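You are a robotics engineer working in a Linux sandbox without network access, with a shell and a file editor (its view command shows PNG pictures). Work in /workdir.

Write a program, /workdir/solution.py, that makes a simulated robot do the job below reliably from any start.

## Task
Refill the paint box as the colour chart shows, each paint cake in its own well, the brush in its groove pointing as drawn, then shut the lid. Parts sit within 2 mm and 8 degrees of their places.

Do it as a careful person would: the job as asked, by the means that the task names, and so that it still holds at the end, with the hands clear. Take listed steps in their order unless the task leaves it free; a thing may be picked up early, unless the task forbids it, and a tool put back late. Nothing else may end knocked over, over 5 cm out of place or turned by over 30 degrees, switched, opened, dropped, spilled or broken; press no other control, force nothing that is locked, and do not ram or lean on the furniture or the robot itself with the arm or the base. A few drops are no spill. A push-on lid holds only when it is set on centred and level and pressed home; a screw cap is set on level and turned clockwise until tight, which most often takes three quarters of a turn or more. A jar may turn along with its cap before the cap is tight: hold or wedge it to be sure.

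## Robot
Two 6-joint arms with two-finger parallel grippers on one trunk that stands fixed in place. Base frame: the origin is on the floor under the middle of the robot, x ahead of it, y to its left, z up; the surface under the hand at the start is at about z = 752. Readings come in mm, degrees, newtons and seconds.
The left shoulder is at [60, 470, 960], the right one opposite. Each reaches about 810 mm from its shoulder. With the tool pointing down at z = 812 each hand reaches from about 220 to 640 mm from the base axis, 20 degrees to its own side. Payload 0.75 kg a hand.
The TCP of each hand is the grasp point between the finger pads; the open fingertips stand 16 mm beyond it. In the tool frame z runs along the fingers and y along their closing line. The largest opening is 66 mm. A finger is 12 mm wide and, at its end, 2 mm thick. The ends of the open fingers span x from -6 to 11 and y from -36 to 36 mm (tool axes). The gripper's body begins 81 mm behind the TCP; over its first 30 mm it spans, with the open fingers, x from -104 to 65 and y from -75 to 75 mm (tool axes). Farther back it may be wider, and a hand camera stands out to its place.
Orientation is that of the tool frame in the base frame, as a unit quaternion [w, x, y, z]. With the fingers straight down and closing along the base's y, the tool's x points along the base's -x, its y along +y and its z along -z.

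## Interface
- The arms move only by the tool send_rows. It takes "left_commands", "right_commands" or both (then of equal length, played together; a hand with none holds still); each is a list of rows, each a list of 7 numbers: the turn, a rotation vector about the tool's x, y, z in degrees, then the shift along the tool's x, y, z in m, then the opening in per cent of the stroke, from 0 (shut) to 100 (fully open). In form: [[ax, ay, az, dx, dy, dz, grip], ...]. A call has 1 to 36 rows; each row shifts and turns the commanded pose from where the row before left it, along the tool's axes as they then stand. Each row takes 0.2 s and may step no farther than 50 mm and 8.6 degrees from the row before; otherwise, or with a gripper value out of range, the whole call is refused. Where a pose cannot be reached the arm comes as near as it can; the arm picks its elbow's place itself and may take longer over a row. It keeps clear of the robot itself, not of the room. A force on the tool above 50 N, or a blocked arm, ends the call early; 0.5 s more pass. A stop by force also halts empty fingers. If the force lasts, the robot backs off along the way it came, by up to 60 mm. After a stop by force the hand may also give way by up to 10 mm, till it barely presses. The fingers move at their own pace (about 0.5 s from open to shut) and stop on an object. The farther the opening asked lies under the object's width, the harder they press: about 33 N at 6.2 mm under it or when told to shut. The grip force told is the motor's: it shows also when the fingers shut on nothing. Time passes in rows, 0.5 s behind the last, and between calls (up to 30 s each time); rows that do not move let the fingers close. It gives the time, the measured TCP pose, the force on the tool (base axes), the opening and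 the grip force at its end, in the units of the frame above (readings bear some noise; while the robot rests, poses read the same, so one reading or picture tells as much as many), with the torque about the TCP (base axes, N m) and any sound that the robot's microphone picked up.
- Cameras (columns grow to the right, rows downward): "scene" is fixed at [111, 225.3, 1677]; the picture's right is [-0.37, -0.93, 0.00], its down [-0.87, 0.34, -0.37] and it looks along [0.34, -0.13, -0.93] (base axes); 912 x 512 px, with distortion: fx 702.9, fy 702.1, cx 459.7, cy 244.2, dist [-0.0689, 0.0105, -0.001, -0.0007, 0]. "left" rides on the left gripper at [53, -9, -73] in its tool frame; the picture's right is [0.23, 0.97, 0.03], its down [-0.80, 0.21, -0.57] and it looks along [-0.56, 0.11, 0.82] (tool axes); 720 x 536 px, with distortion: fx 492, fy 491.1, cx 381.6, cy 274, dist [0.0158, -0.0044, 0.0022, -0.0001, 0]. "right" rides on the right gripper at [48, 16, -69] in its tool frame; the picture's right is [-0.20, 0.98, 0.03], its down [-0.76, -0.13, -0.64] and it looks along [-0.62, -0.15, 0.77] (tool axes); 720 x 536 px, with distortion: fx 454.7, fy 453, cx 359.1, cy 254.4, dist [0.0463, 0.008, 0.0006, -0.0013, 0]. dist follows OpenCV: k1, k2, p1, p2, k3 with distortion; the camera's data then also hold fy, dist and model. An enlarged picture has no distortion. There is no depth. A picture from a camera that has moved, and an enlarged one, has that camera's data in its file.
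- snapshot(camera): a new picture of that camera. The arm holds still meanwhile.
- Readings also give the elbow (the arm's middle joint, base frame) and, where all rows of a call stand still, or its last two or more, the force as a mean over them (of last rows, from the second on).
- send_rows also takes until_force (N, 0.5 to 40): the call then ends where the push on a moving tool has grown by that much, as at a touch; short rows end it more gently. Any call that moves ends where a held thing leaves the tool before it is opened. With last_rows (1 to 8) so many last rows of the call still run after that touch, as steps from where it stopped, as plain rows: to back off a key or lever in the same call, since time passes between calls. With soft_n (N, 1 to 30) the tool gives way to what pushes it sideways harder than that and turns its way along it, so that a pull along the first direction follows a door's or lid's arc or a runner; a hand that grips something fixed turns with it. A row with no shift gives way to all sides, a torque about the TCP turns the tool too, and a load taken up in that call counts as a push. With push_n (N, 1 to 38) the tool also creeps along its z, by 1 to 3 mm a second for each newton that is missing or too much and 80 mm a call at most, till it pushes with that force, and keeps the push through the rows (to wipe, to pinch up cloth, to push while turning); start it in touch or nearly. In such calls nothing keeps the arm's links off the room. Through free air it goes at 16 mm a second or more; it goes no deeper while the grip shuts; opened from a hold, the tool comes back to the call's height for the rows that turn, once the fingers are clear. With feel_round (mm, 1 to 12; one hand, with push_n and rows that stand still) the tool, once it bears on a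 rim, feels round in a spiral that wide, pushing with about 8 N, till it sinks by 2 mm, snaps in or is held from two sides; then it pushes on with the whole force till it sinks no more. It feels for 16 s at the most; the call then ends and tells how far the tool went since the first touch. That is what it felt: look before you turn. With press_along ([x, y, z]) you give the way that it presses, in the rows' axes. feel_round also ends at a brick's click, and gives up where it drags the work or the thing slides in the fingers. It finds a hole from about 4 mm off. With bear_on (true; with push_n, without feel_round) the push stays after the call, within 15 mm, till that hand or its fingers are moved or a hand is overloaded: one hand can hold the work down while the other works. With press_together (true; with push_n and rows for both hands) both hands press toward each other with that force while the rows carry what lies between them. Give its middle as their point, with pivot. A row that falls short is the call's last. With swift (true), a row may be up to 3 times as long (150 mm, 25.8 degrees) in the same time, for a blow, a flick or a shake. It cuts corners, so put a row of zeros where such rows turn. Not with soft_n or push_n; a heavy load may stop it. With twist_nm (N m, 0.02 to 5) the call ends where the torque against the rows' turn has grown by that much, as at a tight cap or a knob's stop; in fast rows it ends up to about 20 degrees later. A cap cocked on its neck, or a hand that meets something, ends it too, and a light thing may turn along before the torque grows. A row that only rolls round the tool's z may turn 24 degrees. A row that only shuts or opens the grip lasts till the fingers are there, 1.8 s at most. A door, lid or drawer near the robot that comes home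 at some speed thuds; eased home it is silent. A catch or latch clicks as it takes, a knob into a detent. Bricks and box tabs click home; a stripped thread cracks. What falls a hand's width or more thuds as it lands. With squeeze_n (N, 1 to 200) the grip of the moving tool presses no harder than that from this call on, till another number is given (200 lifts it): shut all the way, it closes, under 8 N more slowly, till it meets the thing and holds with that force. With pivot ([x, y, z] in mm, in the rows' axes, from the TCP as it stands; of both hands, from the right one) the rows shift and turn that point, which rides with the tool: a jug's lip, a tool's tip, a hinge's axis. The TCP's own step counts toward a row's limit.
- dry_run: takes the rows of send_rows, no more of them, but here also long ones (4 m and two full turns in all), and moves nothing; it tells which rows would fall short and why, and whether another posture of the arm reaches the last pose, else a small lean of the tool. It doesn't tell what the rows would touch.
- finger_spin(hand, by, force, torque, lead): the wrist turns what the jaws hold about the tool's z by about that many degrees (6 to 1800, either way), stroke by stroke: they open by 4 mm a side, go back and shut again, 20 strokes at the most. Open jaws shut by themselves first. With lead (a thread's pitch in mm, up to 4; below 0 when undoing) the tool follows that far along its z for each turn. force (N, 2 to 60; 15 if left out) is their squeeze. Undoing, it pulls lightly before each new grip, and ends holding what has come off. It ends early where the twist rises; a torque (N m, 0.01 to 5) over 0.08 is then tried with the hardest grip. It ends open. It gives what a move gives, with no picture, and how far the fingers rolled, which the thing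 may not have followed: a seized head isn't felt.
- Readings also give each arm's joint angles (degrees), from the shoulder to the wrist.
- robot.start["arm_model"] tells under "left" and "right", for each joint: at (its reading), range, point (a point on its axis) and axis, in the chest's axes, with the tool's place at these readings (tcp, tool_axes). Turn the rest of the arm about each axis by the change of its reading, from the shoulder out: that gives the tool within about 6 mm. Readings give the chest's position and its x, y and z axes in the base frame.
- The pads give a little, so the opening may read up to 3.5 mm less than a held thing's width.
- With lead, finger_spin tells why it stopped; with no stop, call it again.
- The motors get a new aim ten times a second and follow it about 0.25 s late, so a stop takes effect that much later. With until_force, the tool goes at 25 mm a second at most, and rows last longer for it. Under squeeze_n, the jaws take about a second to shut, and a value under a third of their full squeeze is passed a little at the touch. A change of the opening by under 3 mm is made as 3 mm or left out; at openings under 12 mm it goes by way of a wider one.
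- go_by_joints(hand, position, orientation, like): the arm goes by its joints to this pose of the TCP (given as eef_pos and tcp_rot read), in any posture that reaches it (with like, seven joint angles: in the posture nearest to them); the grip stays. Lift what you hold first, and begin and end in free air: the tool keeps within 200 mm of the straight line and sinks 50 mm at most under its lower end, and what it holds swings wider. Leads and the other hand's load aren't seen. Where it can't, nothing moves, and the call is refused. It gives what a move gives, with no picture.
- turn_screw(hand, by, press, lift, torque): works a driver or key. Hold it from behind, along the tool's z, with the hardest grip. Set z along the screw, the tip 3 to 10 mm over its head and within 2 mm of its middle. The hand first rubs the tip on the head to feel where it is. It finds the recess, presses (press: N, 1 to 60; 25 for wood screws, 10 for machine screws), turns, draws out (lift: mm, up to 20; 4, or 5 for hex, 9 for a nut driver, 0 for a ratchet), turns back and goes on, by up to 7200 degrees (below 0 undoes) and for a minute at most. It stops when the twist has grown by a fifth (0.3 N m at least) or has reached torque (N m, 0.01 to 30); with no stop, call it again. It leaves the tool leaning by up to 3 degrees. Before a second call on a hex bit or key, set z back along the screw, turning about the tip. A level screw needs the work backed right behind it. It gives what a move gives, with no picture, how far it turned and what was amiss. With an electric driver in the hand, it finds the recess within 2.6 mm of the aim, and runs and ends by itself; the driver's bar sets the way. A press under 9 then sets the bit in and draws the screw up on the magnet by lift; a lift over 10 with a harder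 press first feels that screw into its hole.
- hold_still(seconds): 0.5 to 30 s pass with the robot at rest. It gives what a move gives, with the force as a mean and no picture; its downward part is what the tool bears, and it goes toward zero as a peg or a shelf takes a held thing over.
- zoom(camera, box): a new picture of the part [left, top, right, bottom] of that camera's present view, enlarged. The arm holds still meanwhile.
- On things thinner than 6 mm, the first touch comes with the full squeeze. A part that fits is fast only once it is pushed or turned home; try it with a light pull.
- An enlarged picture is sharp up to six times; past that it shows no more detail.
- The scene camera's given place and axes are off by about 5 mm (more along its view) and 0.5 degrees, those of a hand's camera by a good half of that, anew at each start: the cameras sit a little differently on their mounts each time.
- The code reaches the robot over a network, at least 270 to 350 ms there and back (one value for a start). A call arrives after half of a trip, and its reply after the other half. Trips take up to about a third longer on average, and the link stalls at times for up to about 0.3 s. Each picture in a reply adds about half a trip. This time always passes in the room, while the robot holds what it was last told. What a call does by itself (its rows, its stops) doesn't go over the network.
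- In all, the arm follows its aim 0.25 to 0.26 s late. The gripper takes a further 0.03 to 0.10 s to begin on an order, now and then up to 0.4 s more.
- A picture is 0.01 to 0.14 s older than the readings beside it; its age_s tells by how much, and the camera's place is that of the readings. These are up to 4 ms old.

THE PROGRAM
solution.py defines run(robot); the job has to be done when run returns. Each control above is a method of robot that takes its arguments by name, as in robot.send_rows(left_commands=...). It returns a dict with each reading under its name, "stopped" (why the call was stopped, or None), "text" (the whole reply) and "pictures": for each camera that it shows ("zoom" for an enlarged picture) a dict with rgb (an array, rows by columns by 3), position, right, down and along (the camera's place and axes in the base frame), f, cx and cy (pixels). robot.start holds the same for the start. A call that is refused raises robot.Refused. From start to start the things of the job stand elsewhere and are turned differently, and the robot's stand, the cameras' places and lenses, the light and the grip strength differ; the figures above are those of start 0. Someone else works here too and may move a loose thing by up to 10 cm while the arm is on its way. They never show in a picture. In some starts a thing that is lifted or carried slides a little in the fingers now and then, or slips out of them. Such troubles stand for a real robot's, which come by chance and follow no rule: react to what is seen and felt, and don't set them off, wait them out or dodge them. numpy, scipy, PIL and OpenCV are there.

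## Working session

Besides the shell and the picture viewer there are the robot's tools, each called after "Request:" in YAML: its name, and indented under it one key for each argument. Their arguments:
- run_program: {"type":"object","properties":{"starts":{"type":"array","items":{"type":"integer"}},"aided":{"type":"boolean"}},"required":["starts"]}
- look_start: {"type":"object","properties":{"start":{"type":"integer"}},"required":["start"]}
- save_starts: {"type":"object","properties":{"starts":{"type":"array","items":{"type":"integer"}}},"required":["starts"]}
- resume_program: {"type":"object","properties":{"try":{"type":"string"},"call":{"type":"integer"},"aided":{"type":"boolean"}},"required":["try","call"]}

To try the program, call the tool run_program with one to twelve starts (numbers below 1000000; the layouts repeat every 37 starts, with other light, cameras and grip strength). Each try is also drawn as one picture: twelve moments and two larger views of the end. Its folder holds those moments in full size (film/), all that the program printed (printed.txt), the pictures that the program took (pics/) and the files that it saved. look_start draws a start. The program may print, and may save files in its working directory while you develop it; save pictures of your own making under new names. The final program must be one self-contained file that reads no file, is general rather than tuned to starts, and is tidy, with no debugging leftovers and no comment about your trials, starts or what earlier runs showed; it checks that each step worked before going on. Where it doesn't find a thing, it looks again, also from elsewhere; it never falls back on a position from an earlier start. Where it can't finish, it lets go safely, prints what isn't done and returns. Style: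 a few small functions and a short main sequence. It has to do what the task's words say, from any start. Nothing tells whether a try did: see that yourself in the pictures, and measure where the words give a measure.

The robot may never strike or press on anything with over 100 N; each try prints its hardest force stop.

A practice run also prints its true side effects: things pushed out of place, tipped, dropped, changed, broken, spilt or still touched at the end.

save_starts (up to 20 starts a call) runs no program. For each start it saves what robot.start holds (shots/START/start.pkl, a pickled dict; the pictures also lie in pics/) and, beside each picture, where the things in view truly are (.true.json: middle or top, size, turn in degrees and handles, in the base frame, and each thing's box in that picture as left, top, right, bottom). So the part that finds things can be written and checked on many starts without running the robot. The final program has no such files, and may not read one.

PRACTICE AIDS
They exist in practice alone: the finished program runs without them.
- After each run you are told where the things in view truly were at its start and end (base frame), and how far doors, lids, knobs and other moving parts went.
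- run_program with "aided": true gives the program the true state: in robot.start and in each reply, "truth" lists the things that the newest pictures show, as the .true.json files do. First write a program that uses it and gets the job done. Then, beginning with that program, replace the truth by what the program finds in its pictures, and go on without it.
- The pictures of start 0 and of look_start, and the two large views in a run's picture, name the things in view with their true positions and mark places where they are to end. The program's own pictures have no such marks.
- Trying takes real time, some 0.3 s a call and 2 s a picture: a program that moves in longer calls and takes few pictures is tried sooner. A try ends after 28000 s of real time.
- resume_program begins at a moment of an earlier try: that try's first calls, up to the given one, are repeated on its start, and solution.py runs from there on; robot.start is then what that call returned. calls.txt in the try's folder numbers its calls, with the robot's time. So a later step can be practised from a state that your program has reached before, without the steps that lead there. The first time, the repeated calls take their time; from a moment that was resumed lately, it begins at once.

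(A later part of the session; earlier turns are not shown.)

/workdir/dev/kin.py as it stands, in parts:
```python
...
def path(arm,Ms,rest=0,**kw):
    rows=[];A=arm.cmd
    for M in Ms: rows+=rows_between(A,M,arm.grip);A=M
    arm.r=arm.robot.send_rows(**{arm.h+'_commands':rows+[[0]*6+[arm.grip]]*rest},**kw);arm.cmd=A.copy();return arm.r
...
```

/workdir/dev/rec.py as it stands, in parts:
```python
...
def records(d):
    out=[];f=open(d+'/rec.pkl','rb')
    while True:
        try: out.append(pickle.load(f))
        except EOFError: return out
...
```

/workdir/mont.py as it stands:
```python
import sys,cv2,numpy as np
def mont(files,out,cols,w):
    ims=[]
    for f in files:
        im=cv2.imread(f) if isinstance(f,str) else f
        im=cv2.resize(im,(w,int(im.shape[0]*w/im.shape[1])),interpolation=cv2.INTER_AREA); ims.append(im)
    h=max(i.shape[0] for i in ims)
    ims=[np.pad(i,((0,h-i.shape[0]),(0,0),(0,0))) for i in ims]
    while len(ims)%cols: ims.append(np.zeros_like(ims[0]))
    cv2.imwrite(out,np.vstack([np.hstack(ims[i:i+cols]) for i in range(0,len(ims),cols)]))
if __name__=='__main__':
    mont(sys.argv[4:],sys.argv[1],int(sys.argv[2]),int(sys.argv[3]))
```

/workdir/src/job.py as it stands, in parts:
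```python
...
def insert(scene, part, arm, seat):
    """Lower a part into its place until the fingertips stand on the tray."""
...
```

Request:
run_program:
  starts: [480,473,474,463]
  aided: true

```text
start 480: the program ran to its end; ended at 6995 s after 3620 calls; force stops 0; side effects: pocket brush was dropped, not set down; picture: runs/066_start480/film.png
truly, at the start (base frame, mm): watercolour paint box middle [384.0, 234.0, 749.0], turned 148.0 degrees; light green paint cake middle [321.0, 11.0, 744.0], turned -92.0 degrees; white paint cake middle [334.0, 49.0, 744.0], turned 1.0 degrees; dark green paint cake middle [390.0, 62.0, 744.0], turned 178.0 degrees; yellow paint cake middle [342.0, -68.0, 744.0], turned 44.0 degrees; ochre paint cake middle [385.0, -93.0, 744.0], turned -171.0 degrees; scarlet paint cake middle [445.0, -34.0, 744.0], turned -130.0 degrees; light brown paint cake middle [295.0, 50.0, 744.0], turned -162.0 degrees; crimson paint cake middle [364.0, -28.0, 744.0], turned -167.0 degrees; dark brown paint cake middle [307.0, -50.0, 744.0], turned -2.0 degrees; bright blue paint cake middle [431.0, -83.0, 744.0], turned 88.0 degrees; black paint cake middle [388.0, 23.0, 744.0], turned 105.0 degrees; dark blue paint cake middle [439.0, 42.0, 744.0], turned 153.0 degrees; pocket paintbrush middle [336.0, 371.0, 743.0], turned 146.0 degrees; paint box lid middle [421.0, 294.0, 793.0], turned to 122.0 degrees (shut 0.0, open 122.0); colour chart middle [579.0, 174.0, 876.0], turned -93.0 degrees
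truly, at the end (base frame, mm): watercolour paint box middle [398.0, 240.0, 749.0], turned 154.0 degrees; light green paint cake middle [419.0, 217.0, 751.0], turned 154.0 degrees; white paint cake middle [364.0, 277.0, 751.0], turned -26.0 degrees; dark green paint cake middle [368.0, 241.0, 751.0], turned 154.0 degrees; yellow paint cake middle [381.0, 269.0, 751.0], turned 154.0 degrees; ochre paint cake middle [318.0, 423.0, 744.0], turned 59.0 degrees; scarlet paint cake middle [399.0, 261.0, 751.0], turned -26.0 degrees; light brown paint cake middle [384.0, 234.0, 751.0], turned -26.0 degrees; crimson paint cake middle [416.0, 252.0, 751.0], turned 154.0 degrees; dark brown paint cake middle [372.0, 386.0, 744.0], turned 150.0 degrees; bright blue paint cake middle [433.0, 243.0, 751.0], turned 154.0 degrees; black paint cake middle [437.0, 208.0, 751.0], turned 154.0 degrees; dark blue paint cake middle [450.0, 236.0, 751.0], turned 154.0 degrees; pocket paintbrush middle [322.0, 252.0, 758.0], turned 151.0 degrees; paint box lid middle [429.0, 302.0, 793.0], turned to 122.0 degrees (shut 0.0, open 122.0); rinsing bowl middle [521.0, -406.0, 769.0], turned -76.0 degrees
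truly, parts that move: paint box lid turns from 0 (shut) to 122 (open) degrees: 122 at the start, 122 to 122 on the way, 122 at the end
Trying again: the paint box has moved
Trying again: the paint box has moved
203 DROP 6 0.9 [0.38 1.11 14.00] yaw 0 tilt 16
Trying again: test
268 DROP 10 0 [-6.43 -3.70 18.00] yaw 31 tilt 0
Trying again: test
Trying again: paint cake 10 is not where it was
403 DROP 12 0 [30.53 -161.11 3.00] yaw 1 tilt 0
Trying again: test
516 DROP 7 0.3 [11.92 -13.19 20.00] yaw -90 tilt 90
Trying again: test
Trying again: paint cake 11 is not where it was
777 DROP 4 0.6 [-7.10 -25.88 18.00] yaw -90 tilt 159
Trying again: test
926 DROP 3 1 [0.87 2.03 10.00] yaw 0 tilt 0
Trying again: test
Trying again: paint cake 11 could not be lined up
Trying again: paint cake 9 could not be lined up
Trying again: paint cake 9 could not be lined up
Trying again: paint cake 9 could not be lined up
Trying again: paint cake 9 could not be lined up
Trying again: paint cake 11 could not be lined up
Trying again: paint cake 11 could not be lined up
Trying again: paint cake 10 is not where it was
Trying again: paint cake 9 could not be lined up
Trying again: paint cake 9 could not be lined up
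Trying again: paint cake 11 could not be lined up
Trying again: paint cake 11 could not be lined up
Trying again: paint cake 9 could not be lined up
Trying again: paint cake 9 could not be lined up
Trying again: paint cake 11 could not be lined up
Trying again: paint cake 11 could not be lined up
Trying again: paint cake 10 is not where it was
Trying again: paint cake 11 could not be lined up
Trying again: paint cake 11 could not be lined up
Trying again: paint cake 9 could not be lined up
Trying again: paint cake 9 could not be lined up
Trying again: paint cake 11 could not be lined up
Trying again: paint cake 11 could not be lined up
Trying again: paint cake 9 could not be lined up
Trying again: paint cake 9 could not be lined up
3582 DROP 13 0 [-72.42 10.34 17.00] yaw -3 tilt 90
Trying again: test
Not done: the lid stays open without paint cake 7, paint cake 9, paint cake 10, paint cake 11, the brush

start 473: the program ran to its end; ended at 6077 s after 2899 calls; force stops 0; side effects: none; picture: runs/066_start473/film.png
truly, at the start (base frame, mm): watercolour paint box middle [426.0, 271.0, 752.0], turned -168.0 degrees; light green paint cake middle [487.0, 59.0, 747.0], turned 93.0 degrees; white paint cake middle [534.0, 164.0, 747.0], turned 29.0 degrees; dark green paint cake middle [504.0, 138.0, 747.0], turned 34.0 degrees; yellow paint cake middle [526.0, -69.0, 747.0], turned 178.0 degrees; ochre paint cake middle [520.0, 21.0, 747.0], turned 110.0 degrees; scarlet paint cake middle [399.0, 84.0, 747.0], turned -180.0 degrees; light brown paint cake middle [539.0, 75.0, 747.0], turned 81.0 degrees; crimson paint cake middle [576.0, 14.0, 747.0], turned 167.0 degrees; dark brown paint cake middle [442.0, 76.0, 747.0], turned -175.0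 degrees; bright blue paint cake middle [460.0, -36.0, 747.0], turned 177.0 degrees; black paint cake middle [608.0, -17.0, 747.0], turned 95.0 degrees; dark blue paint cake middle [463.0, 126.0, 747.0], turned 49.0 degrees; pocket paintbrush middle [408.0, 416.0, 746.0], turned -117.0 degrees; paint box lid middle [411.0, 344.0, 799.0], turned to 122.0 degrees (shut 0.0, open 122.0); colour chart middle [630.0, 320.0, 879.0], turned -79.0 degrees
truly, at the end (base frame, mm): watercolour paint box middle [426.0, 237.0, 752.0], turned -173.0 degrees; light green paint cake middle [446.0, 202.0, 779.0], turned -82.0 degrees; white paint cake middle [373.0, 250.0, 755.0], turned -173.0 degrees; dark green paint cake middle [398.0, 220.0, 755.0], turned -173.0 degrees; yellow paint cake middle [393.0, 253.0, 755.0], turned 7.0 degrees; ochre paint cake middle [417.0, 223.0, 755.0], turned -174.0 degrees; scarlet paint cake middle [448.0, 202.0, 767.0], turned 97.0 degrees; light brown paint cake middle [459.0, 228.0, 755.0], turned 7.0 degrees; crimson paint cake middle [433.0, 258.0, 755.0], turned 7.0 degrees; dark brown paint cake middle [438.0, 225.0, 755.0], turned -173.0 degrees; bright blue paint cake middle [455.0, 260.0, 755.0], turned 7.0 degrees; black paint cake middle [479.0, 230.0, 755.0], turned -173.0 degrees; dark blue paint cake middle [475.0, 262.0, 755.0], turned -173.0 degrees; pocket paintbrush middle [409.0, 232.0, 761.0], turned -156.0 degrees; paint box lid middle [417.0, 311.0, 799.0], turned to 122.0 degrees (shut 0.0, open 122.0); colour chart middle [630.0, 320.0, 879.0], turned -79.0 degrees
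truly, parts that move: paint box lid turns from 0 (shut) to 122 (open) degrees: 122 at the start, 122 to 122 on the way, 122 at the end
89 DROP 6 0.6 [9.15 -0.63 20.00] yaw 0 tilt 0
Trying again: test
331 DROP 3 1 [1.24 0.79 14.00] yaw -89 tilt 90
Trying again: test
543 DROP 7 0 [21.59 -10.40 20.00] yaw -48 tilt 180
Trying again: test
Trying again: paint cake 9 could not be lined up
763 DROP 4 0 [86.78 -11.94 4.00] yaw 36 tilt 0
Trying again: test
986 DROP 12 0.9 [0.84 1.64 19.00] yaw 12 tilt 30
Trying again: test
Trying again: paint cake 9 could not be lined up
Trying again: paint cake 9 could not be lined up
Trying again: paint cake 4 could not be lined up
1479 DROP 11 0.3 [-21.08 0.72 12.00] yaw 0 tilt 0
Trying again: test
Trying again: paint cake 4 could not be lined up
Trying again: paint cake 9 could not be lined up
Trying again: paint cake 9 could not be lined up
Trying again: paint cake 4 could not be lined up
Trying again: paint cake 9 could not be lined up
Trying again: paint cake 9 could not be lined up
Trying again: paint cake 9 could not be lined up
Trying again: paint cake 9 could not be lined up
Trying again: paint cake 7 is not where it was
2839 DROP 13 0.5 [-16.26 32.21 18.00] yaw 17 tilt 45
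Trying again: test
Not done: the lid stays open without paint cake 3, paint cake 7, the brush

start 474: the program ran to its end; ended at 3681 s after 1631 calls; force stops 0; side effects: none; picture: runs/066_start474/film.png
truly, at the start (base frame, mm): watercolour paint box middle [298.0, 182.0, 764.0], turned 66.0 degrees; light green paint cake middle [277.0, -103.0, 759.0], turned -137.0 degrees; white paint cake middle [418.0, -142.0, 759.0], turned -12.0 degrees; dark green paint cake middle [334.0, -111.0, 759.0], turned 0.0 degrees; yellow paint cake middle [379.0, 72.0, 759.0], turned 170.0 degrees; ochre paint cake middle [308.0, -36.0, 759.0], turned 47.0 degrees; scarlet paint cake middle [373.0, 10.0, 759.0], turned 176.0 degrees; light brown paint cake middle [387.0, -78.0, 759.0], turned -136.0 degrees; crimson paint cake middle [262.0, 23.0, 759.0], turned -15.0 degrees; dark brown paint cake middle [250.0, -30.0, 759.0], turned -85.0 degrees; bright blue paint cake middle [369.0, -35.0, 759.0], turned -74.0 degrees; black paint cake middle [331.0, 1.0, 759.0], turned -9.0 degrees; dark blue paint cake middle [292.0, 7.0, 759.0], turned 159.0 degrees; pocket paintbrush middle [278.0, 352.0, 757.0], turned 64.0 degrees; paint box lid middle [365.0, 153.0, 809.0], turned to 122.0 degrees (shut 0.0, open 122.0); colour chart middle [495.0, 198.0, 890.0], turned -89.0 degrees
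truly, at the end (base frame, mm): watercolour paint box middle [292.0, 168.0, 764.0], turned 66.0 degrees; light green paint cake middle [301.0, 218.0, 766.0], turned -114.0 degrees; white paint cake middle [331.0, 205.0, 766.0], turned -114.0 degrees; dark green paint cake middle [294.0, 200.0, 766.0], turned 66.0 degrees; yellow paint cake middle [322.0, 188.0, 766.0], turned 66.0 degrees; ochre paint cake middle [286.0, 182.0, 766.0], turned 66.0 degrees; scarlet paint cake middle [315.0, 169.0, 766.0], turned 66.0 degrees; light brown paint cake middle [277.0, 164.0, 766.0], turned 66.0 degrees; crimson paint cake middle [307.0, 151.0, 766.0], turned -114.0 degrees; dark brown paint cake middle [261.0, 128.0, 766.0], turned 66.0 degrees; bright blue paint cake middle [299.0, 133.0, 766.0], turned -114.0 degrees; dark blue paint cake middle [290.0, 115.0, 766.0], turned -114.0 degrees; pocket paintbrush middle [262.0, 183.0, 769.0], turned 66.0 degrees; rinsing bowl middle [531.0, -440.0, 787.0], turned -101.0 degrees; pencil middle [540.0, 478.0, 760.0], turned 5.0 degrees; bauble card middle [514.0, 594.0, 756.0], turned -85.0 degrees
truly, parts that move: paint box lid turns from 0 (shut) to 122 (open) degrees: 122 at the start, 122 to 122 on the way, 122 at the end
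107 DROP 4 0.9 [1.09 -4.12 19.00] yaw 1 tilt 0
Trying again: test
288 DROP 12 0 [57.31 -64.76 -703.00] yaw 50 tilt 90
Trying again: test
543 DROP 11 0.3 [26.12 27.50 20.00] yaw -86 tilt 175
Trying again: test
631 DROP 9 0.6 [8.46 -8.89 19.00] yaw 16 tilt 180
Trying again: test
840 DROP 2 1 [-0.46 -0.49 11.00] yaw 0 tilt 0
Trying again: test
962 DROP 10 0 [-18.64 -83.32 4.00] yaw -90 tilt 180
Trying again: test
1393 DROP 13 1 [-0.32 0.40 14.00] yaw 0 tilt 0
Trying again: test
Not done: the lid stays open without paint cake 11, the brush

start 463: the program ran to its end; ended at 6309 s after 2920 calls; force stops 1, the hardest at 62 N; side effects: cake dark green was dropped, not set down; picture: runs/066_start463/film.png
truly, at the start (base frame, mm): watercolour paint box middle [304.0, 271.0, 766.0], turned -147.0 degrees; light green paint cake middle [340.0, -45.0, 761.0], turned -148.0 degrees; white paint cake middle [350.0, -139.0, 761.0], turned -6.0 degrees; dark green paint cake middle [434.0, 33.0, 761.0], turned 128.0 degrees; yellow paint cake middle [404.0, -59.0, 761.0], turned 11.0 degrees; ochre paint cake middle [357.0, 127.0, 761.0], turned 27.0 degrees; scarlet paint cake middle [345.0, 31.0, 761.0], turned 57.0 degrees; light brown paint cake middle [375.0, -13.0, 761.0], turned -17.0 degrees; crimson paint cake middle [372.0, -89.0, 761.0], turned 32.0 degrees; dark brown paint cake middle [473.0, -41.0, 761.0], turned 62.0 degrees; bright blue paint cake middle [422.0, -94.0, 761.0], turned -56.0 degrees; black paint cake middle [423.0, 101.0, 761.0], turned -21.0 degrees; dark blue paint cake middle [311.0, 50.0, 761.0], turned 133.0 degrees; colour chart middle [513.0, 245.0, 892.0], turned -77.0 degrees; paint box lid middle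 [262.0, 336.0, 814.0], turned to 122.0 degrees (shut 0.0, open 122.0); felt pen middle [514.0, 515.0, 764.0], turned -78.0 degrees
truly, at the end (base frame, mm): watercolour paint box middle [306.0, 262.0, 766.0], turned -151.0 degrees; light green paint cake middle [277.0, 431.0, 761.0], turned -150.0 degrees; ochre paint cake middle [303.0, 245.0, 768.0], turned 29.0 degrees; scarlet paint cake middle [266.0, 264.0, 771.0], turned 119.0 degrees; light brown paint cake middle [305.0, 285.0, 768.0], turned -151.0 degrees; crimson paint cake middle [287.0, 275.0, 768.0], turned 29.0 degrees; dark brown paint cake middle [322.0, 255.0, 768.0], turned -150.0 degrees; bright blue paint cake middle [324.0, 295.0, 768.0], turned 29.0 degrees; black paint cake middle [359.0, 276.0, 768.0], turned 30.0 degrees; dark blue paint cake middle [341.0, 305.0, 768.0], turned -151.0 degrees; pocket paintbrush middle [323.0, 231.0, 771.0], turned -150.0 degrees; paint box lid middle [269.0, 329.0, 814.0], turned to 122.0 degrees (shut 0.0, open 122.0); felt pen middle [514.0, 515.0, 764.0], turned -78.0 degrees; pencil middle [526.0, 549.0, 762.0], turned 17.0 degrees; colour chart middle [513.0, 245.0, 892.0], turned -77.0 degrees; bauble card middle [454.0, 655.0, 758.0], turned -72.0 degrees
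truly, parts that move: paint box lid turns from 0 (shut) to 122 (open) degrees: 122 at the start, 122 to 122 on the way, 122 at the end
224 DROP 3 0.6 [-15.50 -3.17 22.00] yaw -86 tilt 90
Trying again: test
315 DROP 8 0 [-27.48 5.14 19.00] yaw 35 tilt 12
Trying again: test
Trying again: paint cake 10 is not where it was
570 DROP 7 1 [13.07 -4.48 20.00] yaw 0 tilt 0
Trying again: test
Trying again: paint cake 7 could not be lined up
726 DROP 2 0 [-19.40 -2.22 20.00] yaw -1 tilt 0
Trying again: test
Trying again: paint cake 2 is not where it was
933 DROP 1 0.3 [-163.59 -246.33 -707.00] yaw -4 tilt 0
Trying again: test
Trying again: paint cake 1 was not gripped
Trying again: paint cake 1 is not where it was
Trying again: paint cake 11 is not where it was
Trying again: paint cake 11 is not where it was
Trying again: paint cake 7 could not be lined up
Trying again: paint cake 7 could not be lined up
Trying again: the left arm was stopped: stopped in row 8 (left hand): the force on the tool passed its limit at 62 N (the readings are from after the stop); the commanded pose is now the measured one
Trying again: paint cake 7 could not be lined up
Trying again: paint cake 7 could not be lined up
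Trying again: the paint box has moved
Trying again: paint cake 8 is not where it was
Trying again: paint cake 8 was not gripped
Trying again: the paint box has moved
Trying again: paint cake 7 could not be lined up
Trying again: the fingers did not get down beside paint cake 11
Trying again: paint cake 11 is not where it was
Trying again: the paint box has moved
Trying again: the paint box has moved
Trying again: paint cake 8 is not where it was
Trying again: paint cake 8 is not where it was
Trying again: the paint box has moved
Trying again: the paint box has moved
Trying again: the paint box has moved
Not done: the lid stays open without paint cake 2, paint cake 7, paint cake 8, paint cake 11
```

```bash
cd /workdir; f(){ grep -E "TRAY|RETRIEVE|PINCH|TROUBLE|FLUSH|pinched|RESULT" runs/066_start$1/log.txt | sed 's/paint cake //; s/ box .*//' | awk -v m=$2 '$1<m' | cut -c1-70 | grep -v "FLUSH -\?[01]\." | tr '\n' ';'; echo; echo; }; f 480 1100; f 474 2000; grep found runs/066_start480/log.txt | awk '$1<1100 && $NF>0.2' | sed 's/found paint cake//' | tr '\n' ';'
```

```text
79 TROUBLE the paint;134 TROUBLE the paint;180 RESULT 1 [0.65 1.15 10.00] yaw 0 tilt 0;203 TROUBLE test;268 TROUBLE test;286 TROUBLE 10 is not where it was;358 TRAY 6 0.17 [47.36 14.35 0.00 0.00 0.00 12.00];358 RETRIEVE 6 True 0.00;367   PINCH True 10.40 1.23;403 TROUBLE test;455 RESULT 12 [0.45 -0.55 10.00] yaw 0 tilt 0;494 RESULT 6 [-0.57 1.29 10.00] yaw 0 tilt 0;516 TROUBLE test;576 TRAY 7 0.20 [-34.45 -31.58 0.00 0.00 0.00 12.00];576 RETRIEVE 7 False 0.00;587   PINCH True 6.10 1.21;660 TRAY 7 0.18 [20.09 -12.92 0.00 0.00 0.00 18.00];660 RETRIEVE 7 False 0.00;670   PINCH True 5.90 0.45;696 TROUBLE 11 is not where it was;777 TROUBLE test;841 TRAY 4 0.22 [1.44 -12.92 0.00 0.00 0.00 96.00];841 RETRIEVE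 4 False 0.00;851   PINCH True 10.40 1.14;898 RESULT 4 [0.06 0.63 10.00] yaw 0 tilt 180;926 TROUBLE test;995 TRAY 3 0.23 [-10.05 15.79 0.00 0.00 0.00 0.00];995 RETRIEVE 3 True 0.00;1005   PINCH True 0.00 0.27;1093 TROUBLE 11 could not be lined up;

107 TROUBLE test;176 TRAY 4 0.22 [11.84 10.36 0.00 0.00 0.00 0.00];176 RETRIEVE 4 False 0.00;185   PINCH True 10.70 0.34;232 RESULT 4 [-0.03 0.85 11.00] yaw 0 tilt 0;265 RESULT 6 [0.79 1.28 11.00] yaw 0 tilt 0;288 TROUBLE test;356 TRAY 12 0.07 [48.86 -14.81 0.00 0.00 0.00 0.00];356 RETRIEVE 12 True 0.00;365   PINCH True 0.00 0.29;374   FLUSH -7.42 0.00 [1.01 -0.39 -7.68];384   pinched 0.00;448 TRAY 12 -0.02 [48.86 2.96 0.00 0.00 0.00 0.00];448 RETRIEVE 12 True 0.00;457   PINCH True 0.00 0.43;466   FLUSH -7.27 0.00 [0.12 -0.36 -7.69];476   pinched 0.00;521 RESULT 3 [0.01 0.84 11.00] yaw 0 tilt 0;543 TROUBLE test;631 TROUBLE test;704 TRAY 9 0.25 [-1.48 -25.17 0.00 0.00 0.00 18.00];704 RETRIEVE 9 False 0.00;713   PINCH True 10.70 0.92;764 RESULT 9 [0.33 -0.47 11.00] yaw 0 tilt 180;815 RESULT 5 [0.33 -0.05 11.00] yaw 0 tilt 0;840 TROUBLE test;919 TRAY 2 0.22 [-29.61 13.32 0.00 0.00 0.00 0.00];919 RETRIEVE 2 True 0.00;928   PINCH True 0.00 0.45;962 TROUBLE test;1087 RESULT 7 unseen;1125 RESULT 8 unseen;1181 RESULT 1 unseen;1221 RESULT 10 [-1.03 0.05 11.00] yaw 1 tilt 180;1293 TRAY 12 0.13 [51.82 10.36 0.00 0.00 0.00 90.00];1293 RETRIEVE 12 False 0.00;1304   PINCH True 10.70 0.28;1357 RESULT 12 [42.89 -66.80 -703.00] yaw -13 tilt 90;1393 TROUBLE test;1442 TRAY the brush 0.20 [37.29 -37.01 0.00 0.00 0.00 0.00];1442 RETRIEVE the brush False 0.00;1452   PINCH False 0.00 3.42;1500 TRAY the brush 0.20 [37.29 -37.01 0.00 0.00 0.00 0.00];1500 RETRIEVE the brush False 0.00;1509   PINCH False 0.00 3.98;1558 TRAY the brush 0.20 [37.29 -37.01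 0.00 0.00 0.00 0.00];1558 RETRIEVE the brush False 0.00;1567   PINCH False 0.00 4.06;1615 TRAY the brush 0.20 [37.29 -37.01 0.00 0.00 0.00 0.00];1615 RETRIEVE the brush False 0.00;1625   PINCH False 0.00 4.30;

56 SAVED found;246  12 [263.33 23.01 745.58] 0.29;284  12 [263.33 23.01 745.58] 0.29;
```

```bash
cd /workdir; f(){ grep -E "TRAY|RETRIEVE|PINCH|TROUBLE|FLUSH|pinched" runs/066_start$1/log.txt | sed 's/paint cake //; s/ box .*//; s/ 0.00 0.00 0.00//' | awk -v m=$2 '$1<m' | cut -c1-60 | grep -v "FLUSH -\?[01]\." | tr '\n' ';'; echo; echo; }; f 473 800; f 463 900; n=$(grep "passed its limit" runs/066_start463/log.txt | cut -d' ' -f1); awk -v n=$n '$1>n-16 && $1<=n' runs/066_start463/log.txt | cut -c1-130; ls runs/066_start463/dbg | grep trouble | tr '\n' ' '
```

```text
89 TROUBLE test;176 TRAY 6 0.24 [61.31 15.33 0.00];176 RETRIEVE 6 False 0.00;186   PINCH False 11.10 4.33;331 TROUBLE test;413 TRAY 3 0.14 [-9.20 15.33 0.00];413 RETRIEVE 3 True 0.00;423   PINCH True 6.50 0.36;543 TROUBLE test;625 TRAY 3 0.13 [9.20 15.33 0.00];625 RETRIEVE 3 False 0.00;635   PINCH True 6.50 0.91;702 TROUBLE 9 could not be lined up;763 TROUBLE test;

224 TROUBLE test;315 TROUBLE test;380 TROUBLE 10 is not where it was;462 TRAY 3 0.16 [-26.78 12.60 174.00];462 RETRIEVE 3 False 0.00;472   PINCH True 6.80 1.04;570 TROUBLE test;642 TRAY 7 0.25 [-39.38 -23.63 0.00];642 RETRIEVE 7 False 0.00;655   PINCH True 11.60 1.29;690 TROUBLE 7 could not be lined up;726 TROUBLE test;764 TROUBLE 2 is not where it was;

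1634   box [0.16 0.34 -0.23 -0.26 0.01 -0.01] 0.66 0.04 0.18
1636    settle [-1.61 -0.81 2.81 0.18 -0.10 -0.06]
1637    press 2.10 [0.90 1.40 7.50] 11.60
1641 SAVED 1641
1641 CARRY paint cake 11 5.75 left 28.35 0.00 False [-0.00 -0.00 180.00] 7.49 0.00
1643   track [2.08 7.63 -0.17 -0.04] 0.39 0.61 0.18 0.80
1643   box [-0.94 0.24 0.52 -0.36 -0.23 0.15] 0.30 0.04 0.32
1644    re-anchor [-0.42 1.26 -0.11 -0.20 -1.29 -0.27]
1645   track [1.27 -4.48 0.08 0.02] 0.40 0.60 0.13 0.67
1647 TROUBLE the left arm was stopped: stopped in row 8 (left hand): the force on the tool passed its limit at 62 N (the readings 
0225_trouble.jpg 0316_trouble.jpg 0381_trouble.jpg 0571_trouble.jpg 0691_trouble.jpg 0727_trouble.jpg 0765_trouble.jpg 0934_trouble.jpg 1103_trouble.jpg 1205_trouble.jpg 1314_trouble.jpg 1378_trouble.jpg 1543_trouble.jpg 1630_trouble.jpg 1648_trouble.jpg 1819_trouble.jpg 1910_trouble.jpg 1955_trouble.jpg 2158_trouble.jpg 2230_trouble.jpg 2353_trouble.jpg 2438_trouble.jpg 2470_trouble.jpg 2549_trouble.jpg 2650_trouble.jpg 2688_trouble.jpg 2706_trouble.jpg 2789_trouble.jpg 2817_trouble.jpg 2852_trouble.jpg 2880_trouble.jpg 
```

```bash
cd /workdir; D=runs/066_start463/dbg; python mont.py v.png 4 450 $D/1643_track.jpg $D/1645_track.jpg $D/1648_trouble.jpg $D/0381_trouble.jpg $D/0765_trouble.jpg $D/1103_trouble.jpg runs/066_start480/dbg/0287_trouble.jpg runs/066_start480/dbg/0697_trouble.jpg; grep found runs/066_start473/log.txt | awk '$1>400 && $1<700' | sed 's/found paint cake//; s/\.[0-9][0-9] / /g' | tr '\n' ';' | cut -c1-1800
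```

```text
404  2 [519 -71 746.20] 0.08;404  4 [569 11 743.81] 0.12;404  5 [453 -37 745.85] 0.15;404  6 [321 453 745.46] 0.10;404  7 [480 57 744.71] 0.10;404  9 [514 19 744.63] 0.05;404  10 [533 72 744.26] 0.03;404  11 [436 74 745.37] 0.03;404  12 [601 -19 745.93] 0.17;451  2 [519 -71 746.20] 0.08;451  3 [569 11 743.81] 0.25;451  5 [453 -37 745.85] 0.15;451  6 [321 453 745.46] 0.10;451  7 [480 57 744.71] 0.10;451  9 [514 19 744.63] 0.05;451  4 [533 72 744.26] 0.23;451  10 [436 74 745.37] 0.15;451  12 [601 -19 745.93] 0.17;451  11 [484 316 744.91] 0.54;572  2 [519 -71 746.20] 0.08;572  4 [569 11 743.81] 0.12;572  11 [533 72 744.26] 0.18;572  5 [453 -37 745.85] 0.15;572  9 [514 19 744.63] 0.05;572  7 [484 316 744.91] 0.53;572  12 [601 -19 745.93] 0.17;617  2 [519 -71 746.20] 0.08;617  4 [569 11 743.81] 0.12;617  5 [453 -37 745.85] 0.15;617  7 [484 316 744.91] 0.53;617  9 [514 19 744.63] 0.05;617  11 [533 72 744.26] 0.18;617  12 [601 -19 745.93] 0.17;
```

View /workdir/v.png

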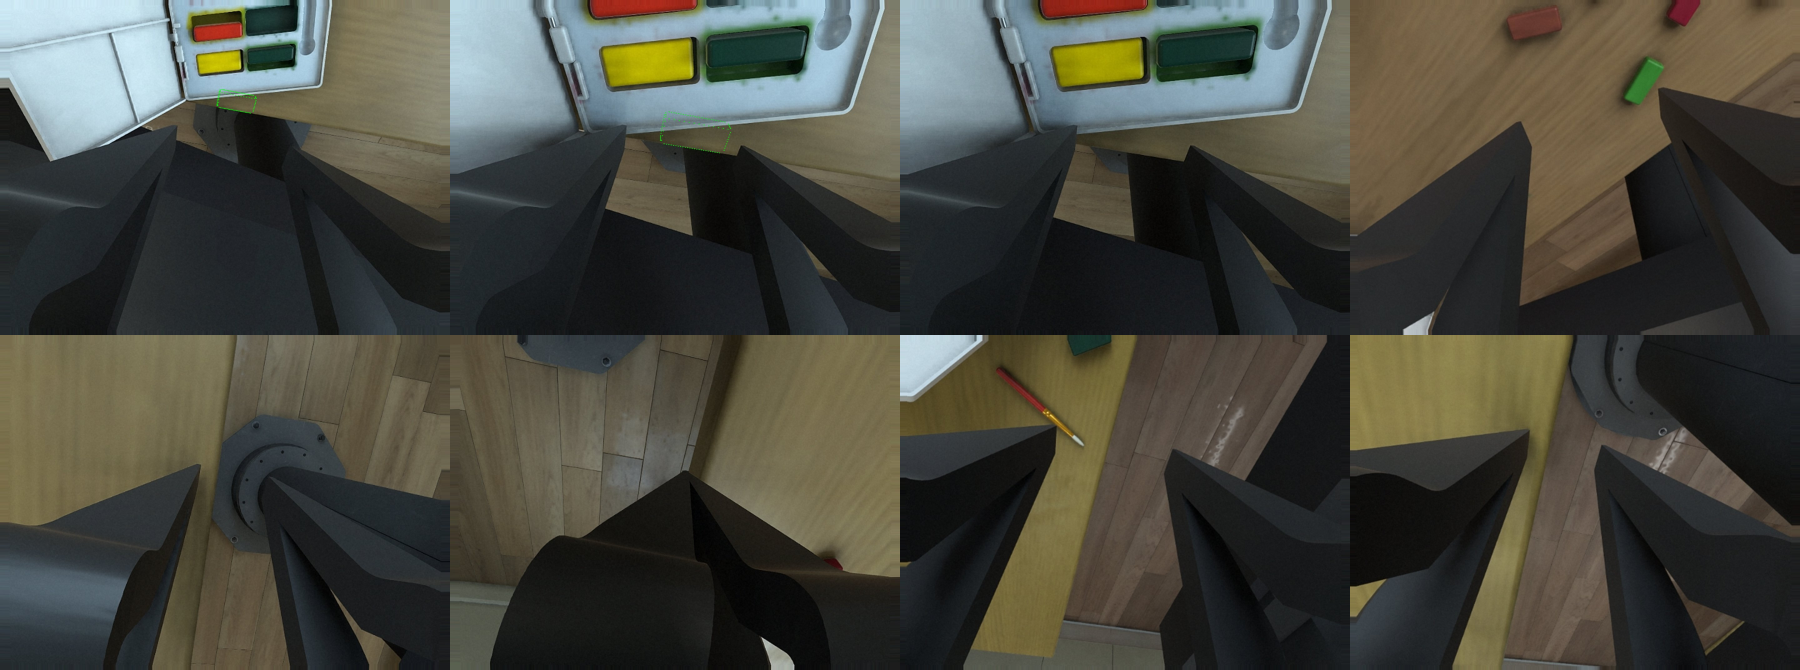

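```bash
cd /workdir; python - <<'E'
import sys;sys.path.insert(0,'dev')
import rec,numpy as np
for run,a,b in (('066_start473',422,432),('066_start473',634,642),('066_start480',586,594)):
    for i,(n,k,r) in enumerate(rec.records('runs/'+run)):
        if a<=i<=b and not isinstance(r,str) and 'left_eef_pos' in r: print(i,n,len(k.get('left_commands',[])),r['left_eef_pos'],r['left_grip_width'],r['left_finger_force'],(r['stopped'] or '')[:70],r.get('heard'))
E
cat runs/04[1-9]*/log.txt runs/03[2-7]*/log.txt runs/065*/log.txt | grep " found " | grep -v SAVED | awk '{print $NF}' | sort -n | awk '{a[NR]=$1} END{print NR,a[int(NR*.5)],a[int(NR*.9)],a[int(NR*.97)],a[int(NR*.99)],a[int(NR*.997)],a[NR]}'
```

```text
422 send_rows 1 [411.9, 289.6, 775.5] 21.8 0.0  None
423 send_rows 2 [411.9, 289.6, 775.5] 6.5 26.5  None
424 send_rows 5 [411.6, 290.0, 807.8] 6.5 26.7  None
425 send_rows 10 [437.0, 291.7, 935.1] 6.5 27.2  None
427 send_rows 3 [436.6, 292.4, 938.4] 6.5 26.7  None
428 send_rows 4 [436.9, 291.9, 935.6] 6.5 26.6  None
430 send_rows 3 [436.1, 292.7, 939.1] 6.5 27.1  None
431 send_rows 5 [435.7, 290.5, 935.4] 6.5 27.4  None
634 send_rows 1 [434.0, 294.5, 775.2] 21.6 0.1  None
635 send_rows 2 [434.4, 293.7, 775.6] 6.5 27.4  None
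636 send_rows 5 [432.2, 294.6, 807.6] 6.5 26.9  None
637 send_rows 10 [442.7, 291.8, 934.1] 6.5 26.6  None
639 send_rows 3 [442.7, 291.8, 938.3] 6.5 26.7  None
640 send_rows 5 [440.8, 291.3, 935.9] 6.5 27.0  None
642 send_rows 3 [440.6, 291.6, 940.5] 6.5 26.9  None
586 send_rows 1 [337.2, 216.0, 773.2] 21.1 0.0  None
587 send_rows 2 [337.6, 215.5, 773.2] 6.1 24.8  None
588 send_rows 5 [336.0, 215.1, 805.5] 6.1 25.0  None
589 send_rows 9 [390.4, 215.2, 942.3] 6.1 24.9  None
591 send_rows 3 [390.4, 215.0, 947.0] 6.1 24.9  None
592 send_rows 5 [390.3, 214.5, 942.7] 6.1 24.5  None
594 send_rows 3 [390.0, 213.9, 947.0] 6.1 24.5  None
808 0.11 0.24 0.34 0.51 0.54 0.65
```

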